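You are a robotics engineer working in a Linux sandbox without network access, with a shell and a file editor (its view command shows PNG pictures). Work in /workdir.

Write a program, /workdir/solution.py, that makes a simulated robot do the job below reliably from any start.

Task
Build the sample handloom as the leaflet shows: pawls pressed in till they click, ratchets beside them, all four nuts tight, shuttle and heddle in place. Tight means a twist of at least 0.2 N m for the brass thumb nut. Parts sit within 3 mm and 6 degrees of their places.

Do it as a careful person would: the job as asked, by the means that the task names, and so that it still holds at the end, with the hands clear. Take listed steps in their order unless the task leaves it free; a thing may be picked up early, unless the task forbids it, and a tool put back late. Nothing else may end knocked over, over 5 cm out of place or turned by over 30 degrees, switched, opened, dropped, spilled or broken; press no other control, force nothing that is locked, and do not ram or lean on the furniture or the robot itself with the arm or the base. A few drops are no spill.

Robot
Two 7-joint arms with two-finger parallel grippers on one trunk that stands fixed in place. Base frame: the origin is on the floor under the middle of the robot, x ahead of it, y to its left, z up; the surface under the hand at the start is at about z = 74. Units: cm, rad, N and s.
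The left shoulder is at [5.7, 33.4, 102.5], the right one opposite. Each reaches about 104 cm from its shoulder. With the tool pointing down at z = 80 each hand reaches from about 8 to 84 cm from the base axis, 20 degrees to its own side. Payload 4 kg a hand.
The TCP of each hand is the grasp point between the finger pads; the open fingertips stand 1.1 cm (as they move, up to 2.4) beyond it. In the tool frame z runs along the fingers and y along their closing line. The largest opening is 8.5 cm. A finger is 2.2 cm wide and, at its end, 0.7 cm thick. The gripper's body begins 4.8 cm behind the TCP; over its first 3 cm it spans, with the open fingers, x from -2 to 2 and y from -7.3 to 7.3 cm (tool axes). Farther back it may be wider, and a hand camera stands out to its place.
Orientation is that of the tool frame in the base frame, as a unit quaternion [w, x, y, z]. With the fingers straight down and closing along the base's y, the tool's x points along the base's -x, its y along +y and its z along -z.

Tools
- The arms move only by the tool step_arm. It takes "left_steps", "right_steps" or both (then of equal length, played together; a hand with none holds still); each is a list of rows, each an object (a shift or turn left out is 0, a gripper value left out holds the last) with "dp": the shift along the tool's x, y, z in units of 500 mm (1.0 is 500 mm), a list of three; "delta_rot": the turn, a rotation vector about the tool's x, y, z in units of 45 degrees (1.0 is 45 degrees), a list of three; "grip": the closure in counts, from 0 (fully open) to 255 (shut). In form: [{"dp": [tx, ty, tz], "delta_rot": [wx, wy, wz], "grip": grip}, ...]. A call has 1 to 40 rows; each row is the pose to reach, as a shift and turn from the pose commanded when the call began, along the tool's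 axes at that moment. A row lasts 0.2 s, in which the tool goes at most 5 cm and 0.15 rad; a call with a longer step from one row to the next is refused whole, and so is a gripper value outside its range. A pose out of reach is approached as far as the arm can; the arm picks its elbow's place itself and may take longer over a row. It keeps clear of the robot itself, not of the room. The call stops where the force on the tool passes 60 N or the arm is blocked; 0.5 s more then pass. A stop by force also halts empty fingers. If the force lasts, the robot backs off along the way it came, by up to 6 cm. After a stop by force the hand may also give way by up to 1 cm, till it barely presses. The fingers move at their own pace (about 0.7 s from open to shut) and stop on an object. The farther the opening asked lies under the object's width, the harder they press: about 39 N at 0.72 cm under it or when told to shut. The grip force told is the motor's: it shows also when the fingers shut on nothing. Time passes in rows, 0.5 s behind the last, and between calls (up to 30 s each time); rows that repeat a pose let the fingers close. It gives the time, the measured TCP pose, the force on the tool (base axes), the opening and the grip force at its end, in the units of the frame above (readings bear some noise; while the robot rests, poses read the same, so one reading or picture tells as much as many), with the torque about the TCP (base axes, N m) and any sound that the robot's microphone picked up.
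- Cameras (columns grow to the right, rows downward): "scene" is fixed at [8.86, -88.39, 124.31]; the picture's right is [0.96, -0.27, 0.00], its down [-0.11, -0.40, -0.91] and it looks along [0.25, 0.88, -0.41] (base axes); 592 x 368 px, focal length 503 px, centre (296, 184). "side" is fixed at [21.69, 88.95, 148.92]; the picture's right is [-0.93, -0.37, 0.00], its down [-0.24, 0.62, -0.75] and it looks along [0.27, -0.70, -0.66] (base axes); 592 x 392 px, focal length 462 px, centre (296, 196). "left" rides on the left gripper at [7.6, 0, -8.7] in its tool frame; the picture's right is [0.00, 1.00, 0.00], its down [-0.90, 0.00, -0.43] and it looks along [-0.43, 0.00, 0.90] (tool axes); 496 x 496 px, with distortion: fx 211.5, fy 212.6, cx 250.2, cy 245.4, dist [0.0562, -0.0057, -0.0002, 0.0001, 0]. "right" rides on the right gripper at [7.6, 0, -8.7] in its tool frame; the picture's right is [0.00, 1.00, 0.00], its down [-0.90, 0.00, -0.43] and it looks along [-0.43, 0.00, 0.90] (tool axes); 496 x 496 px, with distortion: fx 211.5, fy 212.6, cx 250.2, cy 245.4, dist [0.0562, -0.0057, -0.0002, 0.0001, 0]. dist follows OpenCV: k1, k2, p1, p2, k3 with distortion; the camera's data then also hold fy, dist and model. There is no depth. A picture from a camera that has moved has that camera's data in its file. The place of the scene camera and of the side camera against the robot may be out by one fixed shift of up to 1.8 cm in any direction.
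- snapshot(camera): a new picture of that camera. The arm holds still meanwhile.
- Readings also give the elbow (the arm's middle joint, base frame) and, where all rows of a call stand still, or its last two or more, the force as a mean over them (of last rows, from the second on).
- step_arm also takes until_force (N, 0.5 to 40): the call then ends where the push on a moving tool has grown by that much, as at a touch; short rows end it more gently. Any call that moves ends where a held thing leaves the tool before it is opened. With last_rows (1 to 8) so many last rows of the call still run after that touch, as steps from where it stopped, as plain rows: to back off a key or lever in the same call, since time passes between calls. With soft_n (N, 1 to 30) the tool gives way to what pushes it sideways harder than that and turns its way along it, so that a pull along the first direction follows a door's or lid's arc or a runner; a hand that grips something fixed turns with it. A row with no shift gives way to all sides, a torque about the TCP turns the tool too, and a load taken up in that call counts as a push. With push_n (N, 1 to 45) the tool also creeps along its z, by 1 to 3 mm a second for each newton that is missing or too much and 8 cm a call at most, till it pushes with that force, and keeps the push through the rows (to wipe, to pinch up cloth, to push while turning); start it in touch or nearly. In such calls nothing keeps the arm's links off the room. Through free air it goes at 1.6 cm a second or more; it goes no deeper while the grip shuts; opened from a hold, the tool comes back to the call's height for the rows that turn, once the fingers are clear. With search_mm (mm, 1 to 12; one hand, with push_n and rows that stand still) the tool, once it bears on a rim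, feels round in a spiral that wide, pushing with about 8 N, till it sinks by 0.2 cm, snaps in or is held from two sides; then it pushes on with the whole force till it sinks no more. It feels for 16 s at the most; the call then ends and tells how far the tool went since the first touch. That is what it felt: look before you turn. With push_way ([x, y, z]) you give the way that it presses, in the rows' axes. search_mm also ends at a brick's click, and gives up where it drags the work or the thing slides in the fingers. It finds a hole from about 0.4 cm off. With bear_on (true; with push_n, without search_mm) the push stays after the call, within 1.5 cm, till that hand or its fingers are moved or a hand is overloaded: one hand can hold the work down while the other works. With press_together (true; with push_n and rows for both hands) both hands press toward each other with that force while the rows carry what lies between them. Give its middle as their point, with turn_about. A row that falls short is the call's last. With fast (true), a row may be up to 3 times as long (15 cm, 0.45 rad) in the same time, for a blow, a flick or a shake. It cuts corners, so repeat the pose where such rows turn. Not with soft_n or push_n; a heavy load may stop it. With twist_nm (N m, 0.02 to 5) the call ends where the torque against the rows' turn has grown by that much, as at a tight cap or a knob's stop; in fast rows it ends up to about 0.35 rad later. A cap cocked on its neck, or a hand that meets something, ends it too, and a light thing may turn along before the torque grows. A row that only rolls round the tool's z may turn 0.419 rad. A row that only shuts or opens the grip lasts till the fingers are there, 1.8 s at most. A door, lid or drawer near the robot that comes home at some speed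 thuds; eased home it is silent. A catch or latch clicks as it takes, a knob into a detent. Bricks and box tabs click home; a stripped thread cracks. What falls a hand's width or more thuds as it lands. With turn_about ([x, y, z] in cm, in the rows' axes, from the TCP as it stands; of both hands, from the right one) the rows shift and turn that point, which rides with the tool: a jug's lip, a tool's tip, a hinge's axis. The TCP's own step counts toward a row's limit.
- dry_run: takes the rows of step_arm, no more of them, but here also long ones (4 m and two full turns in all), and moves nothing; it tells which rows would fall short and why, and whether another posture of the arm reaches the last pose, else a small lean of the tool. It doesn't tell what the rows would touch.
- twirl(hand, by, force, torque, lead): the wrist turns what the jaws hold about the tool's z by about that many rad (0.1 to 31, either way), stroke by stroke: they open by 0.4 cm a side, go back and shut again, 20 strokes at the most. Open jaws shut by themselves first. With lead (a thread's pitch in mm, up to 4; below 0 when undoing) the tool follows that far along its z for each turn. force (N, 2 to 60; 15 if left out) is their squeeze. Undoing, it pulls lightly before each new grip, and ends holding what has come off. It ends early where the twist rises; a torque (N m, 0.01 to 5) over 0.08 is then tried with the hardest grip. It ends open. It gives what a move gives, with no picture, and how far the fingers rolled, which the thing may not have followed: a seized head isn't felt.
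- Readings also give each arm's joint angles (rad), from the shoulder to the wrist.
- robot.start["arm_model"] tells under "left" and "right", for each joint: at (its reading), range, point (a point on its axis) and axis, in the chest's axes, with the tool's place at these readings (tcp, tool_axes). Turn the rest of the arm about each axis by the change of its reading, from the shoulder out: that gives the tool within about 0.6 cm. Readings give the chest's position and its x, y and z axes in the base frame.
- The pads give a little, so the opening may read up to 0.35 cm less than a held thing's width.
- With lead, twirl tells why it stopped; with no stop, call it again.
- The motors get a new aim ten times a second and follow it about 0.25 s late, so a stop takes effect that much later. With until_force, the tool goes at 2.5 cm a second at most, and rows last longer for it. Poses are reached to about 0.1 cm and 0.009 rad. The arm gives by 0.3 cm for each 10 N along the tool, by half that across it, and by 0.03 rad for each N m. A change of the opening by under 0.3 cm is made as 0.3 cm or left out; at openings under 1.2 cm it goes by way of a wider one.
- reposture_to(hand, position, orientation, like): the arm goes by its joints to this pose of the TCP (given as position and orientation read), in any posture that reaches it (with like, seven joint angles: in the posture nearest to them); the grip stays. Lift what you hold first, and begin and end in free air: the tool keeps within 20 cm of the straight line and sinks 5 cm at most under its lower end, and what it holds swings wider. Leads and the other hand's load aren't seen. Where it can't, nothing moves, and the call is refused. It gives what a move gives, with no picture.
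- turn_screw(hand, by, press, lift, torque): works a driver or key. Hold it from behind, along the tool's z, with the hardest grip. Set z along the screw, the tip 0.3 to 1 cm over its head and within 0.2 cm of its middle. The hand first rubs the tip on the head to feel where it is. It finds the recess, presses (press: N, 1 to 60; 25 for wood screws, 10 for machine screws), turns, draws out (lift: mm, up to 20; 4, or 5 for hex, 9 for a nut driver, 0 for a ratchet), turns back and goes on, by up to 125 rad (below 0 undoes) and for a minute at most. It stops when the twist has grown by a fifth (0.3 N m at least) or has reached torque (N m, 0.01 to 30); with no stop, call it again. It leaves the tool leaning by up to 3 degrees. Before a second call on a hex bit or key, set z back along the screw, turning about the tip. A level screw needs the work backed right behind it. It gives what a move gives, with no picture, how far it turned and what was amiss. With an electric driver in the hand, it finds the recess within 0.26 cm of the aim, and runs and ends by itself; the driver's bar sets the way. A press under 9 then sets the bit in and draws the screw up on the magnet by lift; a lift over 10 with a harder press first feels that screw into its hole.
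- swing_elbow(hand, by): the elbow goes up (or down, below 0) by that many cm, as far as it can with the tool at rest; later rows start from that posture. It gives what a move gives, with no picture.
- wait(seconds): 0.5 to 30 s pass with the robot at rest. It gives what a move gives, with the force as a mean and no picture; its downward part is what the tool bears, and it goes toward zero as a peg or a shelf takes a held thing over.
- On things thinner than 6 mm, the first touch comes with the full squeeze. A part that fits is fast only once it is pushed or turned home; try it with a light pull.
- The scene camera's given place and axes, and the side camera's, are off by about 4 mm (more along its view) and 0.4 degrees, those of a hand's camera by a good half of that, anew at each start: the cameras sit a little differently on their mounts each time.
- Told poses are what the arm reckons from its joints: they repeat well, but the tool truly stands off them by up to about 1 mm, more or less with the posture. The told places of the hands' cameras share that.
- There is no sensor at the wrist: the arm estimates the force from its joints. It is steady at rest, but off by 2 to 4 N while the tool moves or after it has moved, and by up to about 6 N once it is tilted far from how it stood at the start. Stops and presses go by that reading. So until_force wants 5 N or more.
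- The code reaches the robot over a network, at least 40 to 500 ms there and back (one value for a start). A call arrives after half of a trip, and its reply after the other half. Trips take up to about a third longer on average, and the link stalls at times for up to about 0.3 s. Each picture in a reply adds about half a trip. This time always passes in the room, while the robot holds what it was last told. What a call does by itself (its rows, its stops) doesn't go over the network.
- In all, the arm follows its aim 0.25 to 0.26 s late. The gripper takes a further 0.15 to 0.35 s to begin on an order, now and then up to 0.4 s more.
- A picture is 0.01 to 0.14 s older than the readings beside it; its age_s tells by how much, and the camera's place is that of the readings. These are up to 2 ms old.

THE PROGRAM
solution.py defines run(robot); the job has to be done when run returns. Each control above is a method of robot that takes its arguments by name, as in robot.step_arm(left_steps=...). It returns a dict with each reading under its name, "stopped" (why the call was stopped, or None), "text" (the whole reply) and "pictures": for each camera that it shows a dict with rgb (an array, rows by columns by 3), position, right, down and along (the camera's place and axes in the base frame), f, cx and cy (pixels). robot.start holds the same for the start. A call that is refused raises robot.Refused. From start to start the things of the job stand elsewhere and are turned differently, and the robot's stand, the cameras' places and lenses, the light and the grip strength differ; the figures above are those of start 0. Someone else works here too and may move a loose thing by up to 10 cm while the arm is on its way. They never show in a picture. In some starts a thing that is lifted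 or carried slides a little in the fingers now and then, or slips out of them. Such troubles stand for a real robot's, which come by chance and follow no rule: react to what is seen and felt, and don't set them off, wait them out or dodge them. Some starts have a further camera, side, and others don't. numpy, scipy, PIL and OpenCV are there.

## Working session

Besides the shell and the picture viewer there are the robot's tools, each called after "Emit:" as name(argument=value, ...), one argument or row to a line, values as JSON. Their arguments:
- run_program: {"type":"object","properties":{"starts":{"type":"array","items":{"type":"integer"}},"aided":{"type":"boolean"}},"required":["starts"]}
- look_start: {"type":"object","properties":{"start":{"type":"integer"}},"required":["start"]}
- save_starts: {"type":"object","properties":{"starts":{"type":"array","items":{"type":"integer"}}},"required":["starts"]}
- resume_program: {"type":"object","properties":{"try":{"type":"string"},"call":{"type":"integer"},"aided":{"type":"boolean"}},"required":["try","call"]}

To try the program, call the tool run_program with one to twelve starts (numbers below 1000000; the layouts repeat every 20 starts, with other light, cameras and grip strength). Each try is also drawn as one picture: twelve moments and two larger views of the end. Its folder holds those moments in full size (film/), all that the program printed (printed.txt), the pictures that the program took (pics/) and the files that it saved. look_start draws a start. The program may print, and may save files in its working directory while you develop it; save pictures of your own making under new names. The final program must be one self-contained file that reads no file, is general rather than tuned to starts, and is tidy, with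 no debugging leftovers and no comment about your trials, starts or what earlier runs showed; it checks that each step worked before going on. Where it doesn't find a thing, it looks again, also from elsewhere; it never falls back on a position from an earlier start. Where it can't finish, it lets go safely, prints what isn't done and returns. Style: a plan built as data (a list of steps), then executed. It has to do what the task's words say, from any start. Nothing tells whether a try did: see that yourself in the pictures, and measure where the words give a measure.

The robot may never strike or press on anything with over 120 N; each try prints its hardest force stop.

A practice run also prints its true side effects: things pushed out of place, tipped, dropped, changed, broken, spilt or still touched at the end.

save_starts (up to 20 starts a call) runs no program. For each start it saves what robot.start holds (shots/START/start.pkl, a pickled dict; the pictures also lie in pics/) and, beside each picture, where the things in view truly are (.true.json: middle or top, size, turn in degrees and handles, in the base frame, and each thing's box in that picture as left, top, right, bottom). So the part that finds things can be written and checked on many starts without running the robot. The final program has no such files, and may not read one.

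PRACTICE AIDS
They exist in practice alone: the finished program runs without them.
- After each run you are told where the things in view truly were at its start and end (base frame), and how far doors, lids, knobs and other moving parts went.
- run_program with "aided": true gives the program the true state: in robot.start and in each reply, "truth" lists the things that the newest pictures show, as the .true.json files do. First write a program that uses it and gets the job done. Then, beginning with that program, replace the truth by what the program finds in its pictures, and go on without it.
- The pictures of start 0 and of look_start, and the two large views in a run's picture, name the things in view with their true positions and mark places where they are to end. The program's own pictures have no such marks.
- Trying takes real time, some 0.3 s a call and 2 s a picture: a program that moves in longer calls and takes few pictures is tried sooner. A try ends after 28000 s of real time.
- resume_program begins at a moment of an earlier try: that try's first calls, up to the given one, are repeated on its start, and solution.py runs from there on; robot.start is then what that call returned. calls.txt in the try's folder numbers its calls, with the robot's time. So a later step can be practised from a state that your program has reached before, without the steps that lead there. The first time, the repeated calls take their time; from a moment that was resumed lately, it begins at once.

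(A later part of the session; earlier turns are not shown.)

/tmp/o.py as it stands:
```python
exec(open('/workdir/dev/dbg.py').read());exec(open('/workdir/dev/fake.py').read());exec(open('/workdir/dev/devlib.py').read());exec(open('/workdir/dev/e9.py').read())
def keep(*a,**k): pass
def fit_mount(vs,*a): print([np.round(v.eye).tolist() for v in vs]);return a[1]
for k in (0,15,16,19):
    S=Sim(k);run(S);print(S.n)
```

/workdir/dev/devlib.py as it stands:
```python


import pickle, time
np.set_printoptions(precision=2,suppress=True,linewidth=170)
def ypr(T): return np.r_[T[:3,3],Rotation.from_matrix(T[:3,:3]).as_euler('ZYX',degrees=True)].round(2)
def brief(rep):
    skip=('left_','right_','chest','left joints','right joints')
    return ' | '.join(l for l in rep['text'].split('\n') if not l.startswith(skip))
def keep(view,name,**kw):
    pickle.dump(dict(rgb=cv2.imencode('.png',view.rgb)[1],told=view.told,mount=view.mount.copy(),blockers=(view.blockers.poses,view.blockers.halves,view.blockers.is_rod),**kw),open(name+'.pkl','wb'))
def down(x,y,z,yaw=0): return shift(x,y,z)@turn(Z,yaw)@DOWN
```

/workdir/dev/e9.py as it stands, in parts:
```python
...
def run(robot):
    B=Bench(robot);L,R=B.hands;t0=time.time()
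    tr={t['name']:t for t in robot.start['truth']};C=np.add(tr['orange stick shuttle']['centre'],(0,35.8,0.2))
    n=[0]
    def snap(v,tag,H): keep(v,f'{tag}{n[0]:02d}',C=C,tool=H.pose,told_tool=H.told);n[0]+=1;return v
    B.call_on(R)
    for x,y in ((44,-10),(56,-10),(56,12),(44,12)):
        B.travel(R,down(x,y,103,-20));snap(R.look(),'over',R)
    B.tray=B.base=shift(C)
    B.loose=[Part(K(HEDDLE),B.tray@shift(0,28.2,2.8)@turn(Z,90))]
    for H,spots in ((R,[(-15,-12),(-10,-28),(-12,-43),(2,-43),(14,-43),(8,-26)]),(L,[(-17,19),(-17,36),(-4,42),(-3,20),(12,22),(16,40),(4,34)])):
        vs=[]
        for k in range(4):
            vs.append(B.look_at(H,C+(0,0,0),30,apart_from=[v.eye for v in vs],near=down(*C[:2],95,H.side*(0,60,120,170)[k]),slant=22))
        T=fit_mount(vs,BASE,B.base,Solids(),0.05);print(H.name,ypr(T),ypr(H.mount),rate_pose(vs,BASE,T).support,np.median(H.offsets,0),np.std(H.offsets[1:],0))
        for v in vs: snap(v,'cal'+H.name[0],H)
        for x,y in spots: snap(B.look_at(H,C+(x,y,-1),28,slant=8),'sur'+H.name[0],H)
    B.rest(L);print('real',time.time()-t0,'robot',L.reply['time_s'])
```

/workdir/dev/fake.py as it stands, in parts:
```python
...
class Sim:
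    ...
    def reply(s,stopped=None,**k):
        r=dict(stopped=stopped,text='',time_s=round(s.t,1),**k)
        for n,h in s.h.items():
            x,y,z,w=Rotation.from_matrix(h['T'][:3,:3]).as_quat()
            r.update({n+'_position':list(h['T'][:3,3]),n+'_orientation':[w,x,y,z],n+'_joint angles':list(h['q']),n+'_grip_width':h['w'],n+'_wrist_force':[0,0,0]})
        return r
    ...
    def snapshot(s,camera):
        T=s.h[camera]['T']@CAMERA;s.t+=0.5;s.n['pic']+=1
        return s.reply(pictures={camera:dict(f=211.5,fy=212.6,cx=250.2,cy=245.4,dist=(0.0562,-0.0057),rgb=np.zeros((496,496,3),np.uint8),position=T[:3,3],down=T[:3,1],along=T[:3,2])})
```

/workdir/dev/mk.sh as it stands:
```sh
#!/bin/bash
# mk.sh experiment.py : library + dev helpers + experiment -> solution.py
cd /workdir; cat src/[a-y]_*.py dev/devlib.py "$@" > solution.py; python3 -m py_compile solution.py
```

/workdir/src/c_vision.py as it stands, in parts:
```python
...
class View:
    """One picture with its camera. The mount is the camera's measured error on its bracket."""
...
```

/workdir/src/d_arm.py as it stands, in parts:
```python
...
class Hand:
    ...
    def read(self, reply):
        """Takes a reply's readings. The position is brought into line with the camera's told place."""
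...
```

```bash
cd /workdir && sed -i 's/((44,-10),(56,-10),(56,12),(44,12))/((42,-12),(58,-12),(54,6),(42,10))/; s/down(x,y,103,-20)/down(x,y,101,-20)/' dev/e9.py && python3 /tmp/o.py 2>&1 | grep -v "^left\|^right"
```

```text
[[35.0, 7.0, 105.0], [56.0, 8.0, 104.0], [47.0, 22.0, 102.0], [46.0, -4.0, 104.0]]
[[35.0, 7.0, 105.0], [56.0, 6.0, 104.0], [47.0, -8.0, 102.0], [46.0, 19.0, 104.0]]
real 1.4433987140655518 robot 95.3
{'rep': 0, 'pic': 25, 'short': 0}
[[58.0, 3.0, 104.0], [53.0, 22.0, 102.0], [74.0, 1.0, 102.0], [56.0, 12.0, 105.0]]
[[55.0, 12.0, 105.0], [65.0, 26.0, 103.0], [69.0, 4.0, 105.0], [73.0, 17.0, 105.0]]
real 1.3278062343597412 robot 100.9
{'rep': 0, 'pic': 25, 'short': 0}
[[55.0, -8.0, 105.0], [65.0, -21.0, 103.0], [69.0, 1.0, 105.0], [73.0, -12.0, 105.0]]
[[58.0, 2.0, 104.0], [53.0, -17.0, 102.0], [74.0, 4.0, 102.0], [56.0, -8.0, 105.0]]
real 1.3623449802398682 robot 102.3
{'rep': 0, 'pic': 25, 'short': 0}
[[35.0, -3.0, 105.0], [56.0, -2.0, 104.0], [47.0, 12.0, 102.0], [46.0, -14.0, 104.0]]
[[35.0, -3.0, 105.0], [56.0, -4.0, 104.0], [47.0, -18.0, 102.0], [46.0, 9.0, 104.0]]
real 1.4487526416778564 robot 98.7
{'rep': 0, 'pic': 25, 'short': 0}
```

```bash
cd /workdir && dev/mk.sh dev/e9.py
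```

```text
(no output)
```

Emit:
run_program(
  starts=[0,3,10,15,17,19],
  aided=true,
)

```text
start 0: the program crashed; ended at 6 s after 3 calls; force stops 0; side effects: none; picture: runs/013_start0/film.png
truly, at the start (base frame, cm): loom cheek middle [44.5, 25.0, 77.3], turned -90.0 degrees; heddle block middle [29.3, 27.7, 77.5], turned -28.0 degrees; loom cheek middle [48.0, 30.3, 77.3], turned 88.0 degrees; heddle block middle [64.8, 47.9, 75.0], turned 69.0 degrees; warp beam middle [41.2, -13.9, 77.2], turned -90.0 degrees; cloth beam middle [41.2, -21.6, 77.2], turned -90.0 degrees; bearing block middle [28.3, 39.8, 75.5], turned 81.0 degrees; bearing block middle [28.5, 46.1, 75.5], turned -89.0 degrees; bearing block middle [45.5, 41.0, 75.5], turned -90.0 degrees; bearing block middle [25.9, 34.3, 75.5], turned 76.0 degrees; rigid heddle middle [44.5, 35.5, 79.2], turned 0.0 degrees; orange stick shuttle middle [44.5, -28.5, 76.2], turned 0.0 degrees; ratchet pawl middle [27.5, 0.5, 78.0], turned -90.0 degrees; ratchet pawl middle [27.5, -5.5, 78.0], turned -90.0 degrees; brass thumb nut middle [32.3, -34.1, 75.6], turned 168.0 degrees; brass thumb nut middle [40.9, -37.4, 75.6], turned -172.0 degrees
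truly, at the end (base frame, cm): loom cheek middle [44.5, 25.0, 77.3], turned -90.0 degrees; heddle block middle [29.3, 27.7, 77.5], turned -28.0 degrees; loom cheek middle [48.0, 30.3, 77.3], turned 88.0 degrees; heddle block middle [64.8, 47.9, 75.0], turned 69.0 degrees; warp beam middle [41.2, -13.9, 77.2], turned -90.0 degrees; cloth beam middle [41.2, -21.6, 77.2], turned -90.0 degrees; bearing block middle [28.3, 39.8, 75.5], turned 81.0 degrees; bearing block middle [28.5, 46.1, 75.5], turned -89.0 degrees; bearing block middle [45.5, 41.0, 75.5], turned -90.0 degrees; bearing block middle [25.9, 34.3, 75.5], turned 76.0 degrees; rigid heddle middle [44.5, 35.5, 79.2], turned 0.0 degrees; orange stick shuttle middle [44.5, -28.5, 76.2], turned 0.0 degrees; ratchet pawl middle [27.5, 0.5, 78.0], turned -90.0 degrees; ratchet pawl middle [27.5, -5.5, 78.0], turned -90.0 degrees; brass thumb nut middle [32.3, -34.1, 75.6], turned 168.0 degrees; brass thumb nut middle [40.9, -37.4, 75.6], turned -172.0 degrees
Traceback (most recent call last):
  File "solution.py", line 869, in run
    B.travel(R,down(x,y,101,-20));snap(R.look(),'over',R)
                                       ~~~~~~^^
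  File "solution.py", line 642, in look
    self.read(self.robot.snapshot(camera=self.name))
    ~~~~~~~~~^^^^^^^^^^^^^^^^^^^^^^^^^^^^^^^^^^^^^^^
  File "solution.py", line 633, in read
    w, x, y, z = reply[self.name + "_orientation"]
                 ~~~~~^^^^^^^^^^^^^^^^^^^^^^^^^^^^
KeyError: 'right_orientation'

start 3: the program crashed; ended at 7 s after 3 calls; force stops 0; side effects: none; picture: runs/013_start3/film.png
truly, at the start (base frame, cm): loom cheek middle [49.5, 20.0, 77.3], turned -90.0 degrees; heddle block middle [57.7, 38.8, 77.6], turned -126.0 degrees; loom cheek middle [49.5, 25.2, 77.3], turned -90.0 degrees; heddle block middle [65.6, 43.4, 76.7], turned -19.0 degrees; warp beam middle [46.1, -18.9, 77.2], turned -90.0 degrees; cloth beam middle [46.1, -26.6, 77.2], turned -90.0 degrees; bearing block middle [32.5, 40.9, 75.5], turned -83.0 degrees; bearing block middle [40.7, 41.8, 75.5], turned 123.0 degrees; bearing block middle [36.1, 34.5, 75.5], turned -114.0 degrees; bearing block middle [49.2, 41.1, 75.5], turned 9.0 degrees; rigid heddle middle [49.5, 30.5, 79.2], turned 0.0 degrees; orange stick shuttle middle [49.5, -33.5, 76.2], turned 0.0 degrees; ratchet pawl middle [32.5, -4.5, 78.0], turned -90.0 degrees; ratchet pawl middle [32.5, -10.5, 78.0], turned -90.0 degrees; brass thumb nut middle [37.0, -44.6, 74.9], turned -71.0 degrees; brass thumb nut middle [49.2, -44.9, 75.3], turned 4.0 degrees
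truly, at the end (base frame, cm): loom cheek middle [49.5, 20.0, 77.3], turned -90.0 degrees; heddle block middle [57.7, 38.8, 77.6], turned -126.0 degrees; loom cheek middle [49.5, 25.2, 77.3], turned -90.0 degrees; heddle block middle [65.6, 43.4, 76.7], turned -19.0 degrees; warp beam middle [46.1, -18.9, 77.2], turned -90.0 degrees; cloth beam middle [46.1, -26.6, 77.2], turned -90.0 degrees; bearing block middle [32.5, 40.9, 75.5], turned -83.0 degrees; bearing block middle [40.7, 41.8, 75.5], turned 123.0 degrees; bearing block middle [36.1, 34.5, 75.5], turned -114.0 degrees; bearing block middle [49.2, 41.1, 75.5], turned 9.0 degrees; rigid heddle middle [49.5, 30.5, 79.2], turned 0.0 degrees; orange stick shuttle middle [49.5, -33.5, 76.2], turned 0.0 degrees; ratchet pawl middle [32.5, -4.5, 78.0], turned -90.0 degrees; ratchet pawl middle [32.5, -10.5, 78.0], turned -90.0 degrees; brass thumb nut middle [37.0, -44.6, 74.9], turned -71.0 degrees; brass thumb nut middle [49.2, -44.9, 75.3], turned 4.0 degrees
Traceback (most recent call last):
  File "solution.py", line 869, in run
    B.travel(R,down(x,y,101,-20));snap(R.look(),'over',R)
                                       ~~~~~~^^
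  File "solution.py", line 642, in look
    self.read(self.robot.snapshot(camera=self.name))
    ~~~~~~~~~^^^^^^^^^^^^^^^^^^^^^^^^^^^^^^^^^^^^^^^
  File "solution.py", line 633, in read
    w, x, y, z = reply[self.name + "_orientation"]
                 ~~~~~^^^^^^^^^^^^^^^^^^^^^^^^^^^^
KeyError: 'right_orientation'

start 10: the program crashed; ended at 7 s after 3 calls; force stops 0; side effects: none; picture: runs/013_start10/film.png
truly, at the start (base frame, cm): loom cheek middle [60.6, 20.5, 77.3], turned -94.0 degrees; heddle block middle [70.0, 33.6, 77.5], turned -91.0 degrees; loom cheek middle [64.5, 25.2, 77.3], turned -90.0 degrees; heddle block middle [80.9, 41.0, 76.7], turned -75.0 degrees; warp beam middle [61.2, -18.9, 77.2], turned -90.0 degrees; cloth beam middle [61.2, -26.6, 77.2], turned -90.0 degrees; bearing block middle [55.7, 39.0, 75.5], turned -171.0 degrees; bearing block middle [45.8, 34.1, 75.5], turned -69.0 degrees; bearing block middle [66.2, 38.0, 75.5], turned 92.0 degrees; bearing block middle [65.5, 41.5, 75.5], turned -90.0 degrees; rigid heddle middle [64.5, 30.5, 79.2], turned 0.0 degrees; orange stick shuttle middle [64.5, -33.5, 76.2], turned 0.0 degrees; ratchet pawl middle [47.5, -4.5, 78.0], turned -90.0 degrees; ratchet pawl middle [47.5, -10.5, 78.0], turned -90.0 degrees; brass thumb nut middle [53.7, -45.4, 74.8], turned 59.0 degrees; brass thumb nut middle [64.0, -44.2, 75.2], turned 17.0 degrees
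truly, at the end (base frame, cm): loom cheek middle [60.6, 20.5, 77.3], turned -94.0 degrees; heddle block middle [70.0, 33.6, 77.5], turned -91.0 degrees; loom cheek middle [64.5, 25.2, 77.3], turned -90.0 degrees; heddle block middle [80.9, 41.0, 76.7], turned -75.0 degrees; warp beam middle [61.2, -18.9, 77.2], turned -90.0 degrees; cloth beam middle [61.2, -26.6, 77.2], turned -90.0 degrees; bearing block middle [55.7, 39.0, 75.5], turned -171.0 degrees; bearing block middle [45.8, 34.1, 75.5], turned -69.0 degrees; bearing block middle [66.2, 38.0, 75.5], turned 92.0 degrees; bearing block middle [65.5, 41.5, 75.5], turned -90.0 degrees; rigid heddle middle [64.5, 30.5, 79.2], turned 0.0 degrees; orange stick shuttle middle [64.5, -33.5, 76.2], turned 0.0 degrees; ratchet pawl middle [47.5, -4.5, 78.0], turned -90.0 degrees; ratchet pawl middle [47.5, -10.5, 78.0], turned -90.0 degrees; brass thumb nut middle [53.7, -45.4, 74.8], turned 59.0 degrees; brass thumb nut middle [64.0, -44.2, 75.2], turned 17.0 degrees
Traceback (most recent call last):
  File "solution.py", line 869, in run
    B.travel(R,down(x,y,101,-20));snap(R.look(),'over',R)
                                       ~~~~~~^^
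  File "solution.py", line 642, in look
    self.read(self.robot.snapshot(camera=self.name))
    ~~~~~~~~~^^^^^^^^^^^^^^^^^^^^^^^^^^^^^^^^^^^^^^^
  File "solution.py", line 633, in read
    w, x, y, z = reply[self.name + "_orientation"]
                 ~~~~~^^^^^^^^^^^^^^^^^^^^^^^^^^^^
KeyError: 'right_orientation'

start 15: the program crashed; ended at 7 s after 3 calls; force stops 0; side effects: none; picture: runs/013_start15/film.png
truly, at the start (base frame, cm): loom cheek middle [64.5, 30.0, 77.3], turned -90.0 degrees; heddle block middle [59.3, 44.6, 77.5], turned -40.0 degrees; loom cheek middle [64.5, 35.2, 77.3], turned -90.0 degrees; heddle block middle [79.8, 51.5, 76.7], turned 165.0 degrees; warp beam middle [61.2, -8.9, 77.2], turned -90.0 degrees; cloth beam middle [61.2, -16.6, 77.2], turned -90.0 degrees; bearing block middle [49.8, 41.8, 75.5], turned -169.0 degrees; bearing block middle [56.8, 54.1, 75.5], turned -139.0 degrees; bearing block middle [65.5, 46.0, 75.5], turned -90.0 degrees; bearing block middle [45.9, 31.6, 75.5], turned 45.0 degrees; rigid heddle middle [64.5, 40.5, 79.2], turned 0.0 degrees; orange stick shuttle middle [64.5, -23.5, 76.2], turned 0.0 degrees; ratchet pawl middle [47.5, 5.5, 78.0], turned -90.0 degrees; ratchet pawl middle [47.5, -0.5, 78.0], turned -90.0 degrees; brass thumb nut middle [54.3, -30.8, 75.6], turned -176.0 degrees; brass thumb nut middle [58.9, -35.1, 74.8], turned 155.0 degrees
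truly, at the end (base frame, cm): loom cheek middle [64.5, 30.0, 77.3], turned -90.0 degrees; heddle block middle [59.3, 44.6, 77.5], turned -40.0 degrees; loom cheek middle [64.5, 35.2, 77.3], turned -90.0 degrees; heddle block middle [79.8, 51.5, 76.7], turned 165.0 degrees; warp beam middle [61.2, -8.9, 77.2], turned -90.0 degrees; cloth beam middle [61.2, -16.6, 77.2], turned -90.0 degrees; bearing block middle [49.8, 41.8, 75.5], turned -169.0 degrees; bearing block middle [56.8, 54.1, 75.5], turned -139.0 degrees; bearing block middle [65.5, 46.0, 75.5], turned -90.0 degrees; bearing block middle [45.9, 31.6, 75.5], turned 45.0 degrees; rigid heddle middle [64.5, 40.5, 79.2], turned 0.0 degrees; orange stick shuttle middle [64.5, -23.5, 76.2], turned 0.0 degrees; ratchet pawl middle [47.5, 5.5, 78.0], turned -90.0 degrees; ratchet pawl middle [47.5, -0.5, 78.0], turned -90.0 degrees; brass thumb nut middle [54.3, -30.8, 75.6], turned -176.0 degrees; brass thumb nut middle [58.9, -35.1, 74.8], turned 155.0 degrees
Traceback (most recent call last):
  File "solution.py", line 869, in run
    B.travel(R,down(x,y,101,-20));snap(R.look(),'over',R)
                                       ~~~~~~^^
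  File "solution.py", line 642, in look
    self.read(self.robot.snapshot(camera=self.name))
    ~~~~~~~~~^^^^^^^^^^^^^^^^^^^^^^^^^^^^^^^^^^^^^^^
  File "solution.py", line 633, in read
    w, x, y, z = reply[self.name + "_orientation"]
                 ~~~~~^^^^^^^^^^^^^^^^^^^^^^^^^^^^
KeyError: 'right_orientation'

start 17: the program crashed; ended at 7 s after 3 calls; force stops 0; side effects: none; picture: runs/013_start17/film.png
truly, at the start (base frame, cm): loom cheek middle [59.5, 20.0, 77.3], turned -90.0 degrees; heddle block middle [69.5, 36.0, 77.7], turned 90.0 degrees; loom cheek middle [59.5, 25.2, 77.3], turned -90.0 degrees; heddle block middle [76.0, 35.7, 76.7], turned -77.0 degrees; warp beam middle [56.2, -18.9, 77.2], turned -90.0 degrees; cloth beam middle [56.2, -26.6, 77.2], turned -90.0 degrees; bearing block middle [58.8, 35.7, 75.5], turned 109.0 degrees; bearing block middle [49.5, 44.5, 75.5], turned 88.0 degrees; bearing block middle [44.0, 40.3, 75.5], turned 5.0 degrees; bearing block middle [58.5, 41.1, 75.5], turned -66.0 degrees; rigid heddle middle [59.5, 30.5, 79.2], turned 0.0 degrees; orange stick shuttle middle [59.5, -33.5, 76.2], turned 0.0 degrees; ratchet pawl middle [42.5, -4.5, 78.0], turned -90.0 degrees; ratchet pawl middle [42.5, -10.5, 78.0], turned -90.0 degrees; brass thumb nut middle [52.3, -44.3, 75.2], turned -4.0 degrees; brass thumb nut middle [59.8, -45.5, 75.3], turned 8.0 degrees
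truly, at the end (base frame, cm): loom cheek middle [59.5, 20.0, 77.3], turned -90.0 degrees; heddle block middle [69.5, 36.0, 77.7], turned 90.0 degrees; loom cheek middle [59.5, 25.2, 77.3], turned -90.0 degrees; heddle block middle [76.0, 35.7, 76.7], turned -77.0 degrees; warp beam middle [56.2, -18.9, 77.2], turned -90.0 degrees; cloth beam middle [56.2, -26.6, 77.2], turned -90.0 degrees; bearing block middle [58.8, 35.7, 75.5], turned 109.0 degrees; bearing block middle [49.5, 44.5, 75.5], turned 88.0 degrees; bearing block middle [44.0, 40.3, 75.5], turned 5.0 degrees; bearing block middle [58.5, 41.1, 75.5], turned -66.0 degrees; rigid heddle middle [59.5, 30.5, 79.2], turned 0.0 degrees; orange stick shuttle middle [59.5, -33.5, 76.2], turned 0.0 degrees; ratchet pawl middle [42.5, -4.5, 78.0], turned -90.0 degrees; ratchet pawl middle [42.5, -10.5, 78.0], turned -90.0 degrees; brass thumb nut middle [52.3, -44.3, 75.2], turned -4.0 degrees; brass thumb nut middle [59.8, -45.5, 75.3], turned 8.0 degrees
Traceback (most recent call last):
  File "solution.py", line 869, in run
    B.travel(R,down(x,y,101,-20));snap(R.look(),'over',R)
                                       ~~~~~~^^
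  File "solution.py", line 642, in look
    self.read(self.robot.snapshot(camera=self.name))
    ~~~~~~~~~^^^^^^^^^^^^^^^^^^^^^^^^^^^^^^^^^^^^^^^
  File "solution.py", line 633, in read
    w, x, y, z = reply[self.name + "_orientation"]
                 ~~~~~^^^^^^^^^^^^^^^^^^^^^^^^^^^^
KeyError: 'right_orientation'

start 19: the program crashed; ended at 8 s after 3 calls; force stops 0; side effects: none; picture: runs/013_start19/film.png
truly, at the start (base frame, cm): loom cheek middle [44.5, 15.0, 77.3], turned -90.0 degrees; heddle block middle [60.7, 37.6, 75.2], turned -143.0 degrees; loom cheek middle [44.5, 20.2, 77.3], turned -90.0 degrees; heddle block middle [63.9, 35.0, 76.7], turned 114.0 degrees; warp beam middle [41.2, -23.9, 77.2], turned -90.0 degrees; cloth beam middle [41.2, -31.6, 77.2], turned -90.0 degrees; bearing block middle [30.8, 31.4, 75.5], turned 120.0 degrees; bearing block middle [39.1, 40.9, 75.1], turned -103.0 degrees; bearing block middle [39.7, 31.4, 75.5], turned 179.0 degrees; bearing block middle [27.0, 13.1, 75.5], turned -59.0 degrees; rigid heddle middle [44.5, 25.5, 79.2], turned 0.0 degrees; orange stick shuttle middle [44.5, -38.5, 76.2], turned 0.0 degrees; ratchet pawl middle [27.5, -9.5, 78.0], turned -90.0 degrees; ratchet pawl middle [27.5, -15.5, 78.0], turned -90.0 degrees; brass thumb nut middle [32.0, -49.4, 74.9], turned 26.0 degrees; brass thumb nut middle [43.3, -48.3, 75.6], turned 177.0 degrees
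truly, at the end (base frame, cm): loom cheek middle [44.5, 15.0, 77.3], turned -90.0 degrees; heddle block middle [60.7, 37.6, 75.2], turned -143.0 degrees; loom cheek middle [44.5, 20.2, 77.3], turned -90.0 degrees; heddle block middle [63.9, 35.0, 76.7], turned 114.0 degrees; warp beam middle [41.2, -23.9, 77.2], turned -90.0 degrees; cloth beam middle [41.2, -31.6, 77.2], turned -90.0 degrees; bearing block middle [30.8, 31.4, 75.5], turned 120.0 degrees; bearing block middle [39.1, 40.9, 75.1], turned -103.0 degrees; bearing block middle [39.7, 31.4, 75.5], turned 179.0 degrees; bearing block middle [27.0, 13.1, 75.5], turned -59.0 degrees; rigid heddle middle [44.5, 25.5, 79.2], turned 0.0 degrees; orange stick shuttle middle [44.5, -38.5, 76.2], turned 0.0 degrees; ratchet pawl middle [27.5, -9.5, 78.0], turned -90.0 degrees; ratchet pawl middle [27.5, -15.5, 78.0], turned -90.0 degrees; brass thumb nut middle [32.0, -49.4, 74.9], turned 26.0 degrees; brass thumb nut middle [43.3, -48.3, 75.6], turned 177.0 degrees
Traceback (most recent call last):
  File "solution.py", line 869, in run
    B.travel(R,down(x,y,101,-20));snap(R.look(),'over',R)
                                       ~~~~~~^^
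  File "solution.py", line 642, in look
    self.read(self.robot.snapshot(camera=self.name))
    ~~~~~~~~~^^^^^^^^^^^^^^^^^^^^^^^^^^^^^^^^^^^^^^^
  File "solution.py", line 633, in read
    w, x, y, z = reply[self.name + "_orientation"]
                 ~~~~~^^^^^^^^^^^^^^^^^^^^^^^^^^^^
KeyError: 'right_orientation'
```

```bash
cd /workdir && python3 - <<'E'
s=open('src/d_arm.py').read()
s=s.replace('''        self.read(self.robot.snapshot(camera=self.name))
        view = View(self.reply["pictures"][self.name], self.mount)
''','''        view = View(self.robot.snapshot(camera=self.name)["pictures"][self.name], self.mount)
''')
open('src/d_arm.py','w').write(s)
E
sed -i 's/return s.reply(pictures=/return dict(pictures=/' dev/fake.py; dev/mk.sh dev/e9.py
```

```text
(no output)
```

Emit:
run_program(
  starts=[19],
  aided=true,
)

```text
start 19: the program ran to its end; ended at 87 s after 53 calls; force stops 0; side effects: none; picture: runs/014_start19/film.png
truly, at the start (base frame, cm): loom cheek middle [44.5, 15.0, 77.3], turned -90.0 degrees; heddle block middle [60.7, 37.6, 75.2], turned -143.0 degrees; loom cheek middle [44.5, 20.2, 77.3], turned -90.0 degrees; heddle block middle [63.9, 35.0, 76.7], turned 114.0 degrees; warp beam middle [41.2, -23.9, 77.2], turned -90.0 degrees; cloth beam middle [41.2, -31.6, 77.2], turned -90.0 degrees; bearing block middle [30.8, 31.4, 75.5], turned 120.0 degrees; bearing block middle [39.1, 40.9, 75.1], turned -103.0 degrees; bearing block middle [39.7, 31.4, 75.5], turned 179.0 degrees; bearing block middle [27.0, 13.1, 75.5], turned -59.0 degrees; rigid heddle middle [44.5, 25.5, 79.2], turned 0.0 degrees; orange stick shuttle middle [44.5, -38.5, 76.2], turned 0.0 degrees; ratchet pawl middle [27.5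, -9.5, 78.0], turned -90.0 degrees; ratchet pawl middle [27.5, -15.5, 78.0], turned -90.0 degrees; brass thumb nut middle [32.0, -49.4, 74.9], turned 26.0 degrees; brass thumb nut middle [43.3, -48.3, 75.6], turned 177.0 degrees
truly, at the end (base frame, cm): loom cheek middle [44.5, 15.0, 77.3], turned -90.0 degrees; heddle block middle [60.7, 37.6, 75.2], turned -143.0 degrees; loom cheek middle [44.5, 20.2, 77.3], turned -90.0 degrees; heddle block middle [63.9, 35.0, 76.7], turned 114.0 degrees; warp beam middle [41.2, -23.9, 77.2], turned -90.0 degrees; cloth beam middle [41.2, -31.6, 77.2], turned -90.0 degrees; bearing block middle [30.8, 31.4, 75.5], turned 120.0 degrees; bearing block middle [39.1, 40.9, 75.1], turned -103.0 degrees; bearing block middle [39.7, 31.4, 75.5], turned 179.0 degrees; bearing block middle [27.0, 13.1, 75.5], turned -59.0 degrees; rigid heddle middle [44.5, 25.5, 79.2], turned 0.0 degrees; orange stick shuttle middle [44.5, -38.5, 76.2], turned 0.0 degrees; ratchet pawl middle [27.5, -9.5, 78.0], turned -90.0 degrees; ratchet pawl middle [27.5, -15.5, 78.0], turned -90.0 degrees; brass thumb nut middle [32.0, -49.4, 74.9], turned 26.0 degrees; brass thumb nut middle [43.3, -48.3, 75.6], turned 177.0 degrees
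right [44.57 -2.65 76.5  -0.29  0.01  0.  ] [-0.11  0.11 -0.09  0.11  0.05 -0.08] 0.7392647329389345 [ 0.08  0.07 -0.04] [0.02 0.02 0.03]
left [44.41 -2.77 76.54 -0.16 -0.    0.01] [ 0.16  0.12 -0.16 -0.05  0.02  0.19] 0.768264577412861 [-0.05 -0.05  0.04] [0.02 0.02 0.  ]
real 77.75255680084229 robot 87.0
```

```bash
cd /workdir && ls && ls src dev runs && wc -l src/* dev/*
```

```text
__pycache__
dev
pics
runs
shots
solution.py
src
start0
tab.py
v
dev:
ba.py
cal7.pkl
dbg.py
devlib.py
e1.py
e2.py
e3.py
e4.py
e5.py
e6.py
e7.py
e8.py
e9.py
exp.py
fake.py
leafm.py
lib0.py
m1.py
m7.pkl
m7l.pkl
m7r.pkl
mk.sh
mont.py
ortho.py

runs:
002_start1
003_start0
004_start0
005_start7
006_start7
007_start7
008_start7
009_start7
010_start7
011_start7
012_start0
012_start15
012_start3
013_start0
013_start10
013_start15
013_start17
013_start19
013_start3
014_start19

src:
a_geom.py
b_kit.py
c_vision.py
d_arm.py
f_bench.py
  253 src/a_geom.py
  107 src/b_kit.py
  161 src/c_vision.py
  181 src/d_arm.py
  145 src/f_bench.py
   34 dev/ba.py
    1 dev/cal7.pkl
   71 dev/dbg.py
   11 dev/devlib.py
   13 dev/e1.py
   17 dev/e2.py
   24 dev/e3.py
   31 dev/e4.py
   43 dev/e5.py
   45 dev/e6.py
   37 dev/e7.py
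   53 dev/e8.py
   20 dev/e9.py
   23 dev/exp.py
   39 dev/fake.py
   14 dev/leafm.py
   61 dev/lib0.py
   17 dev/m1.py
    0 dev/m7.pkl
    0 dev/m7l.pkl
    2 dev/m7r.pkl
    3 dev/mk.sh
   13 dev/mont.py
   13 dev/ortho.py
 1432 total
```

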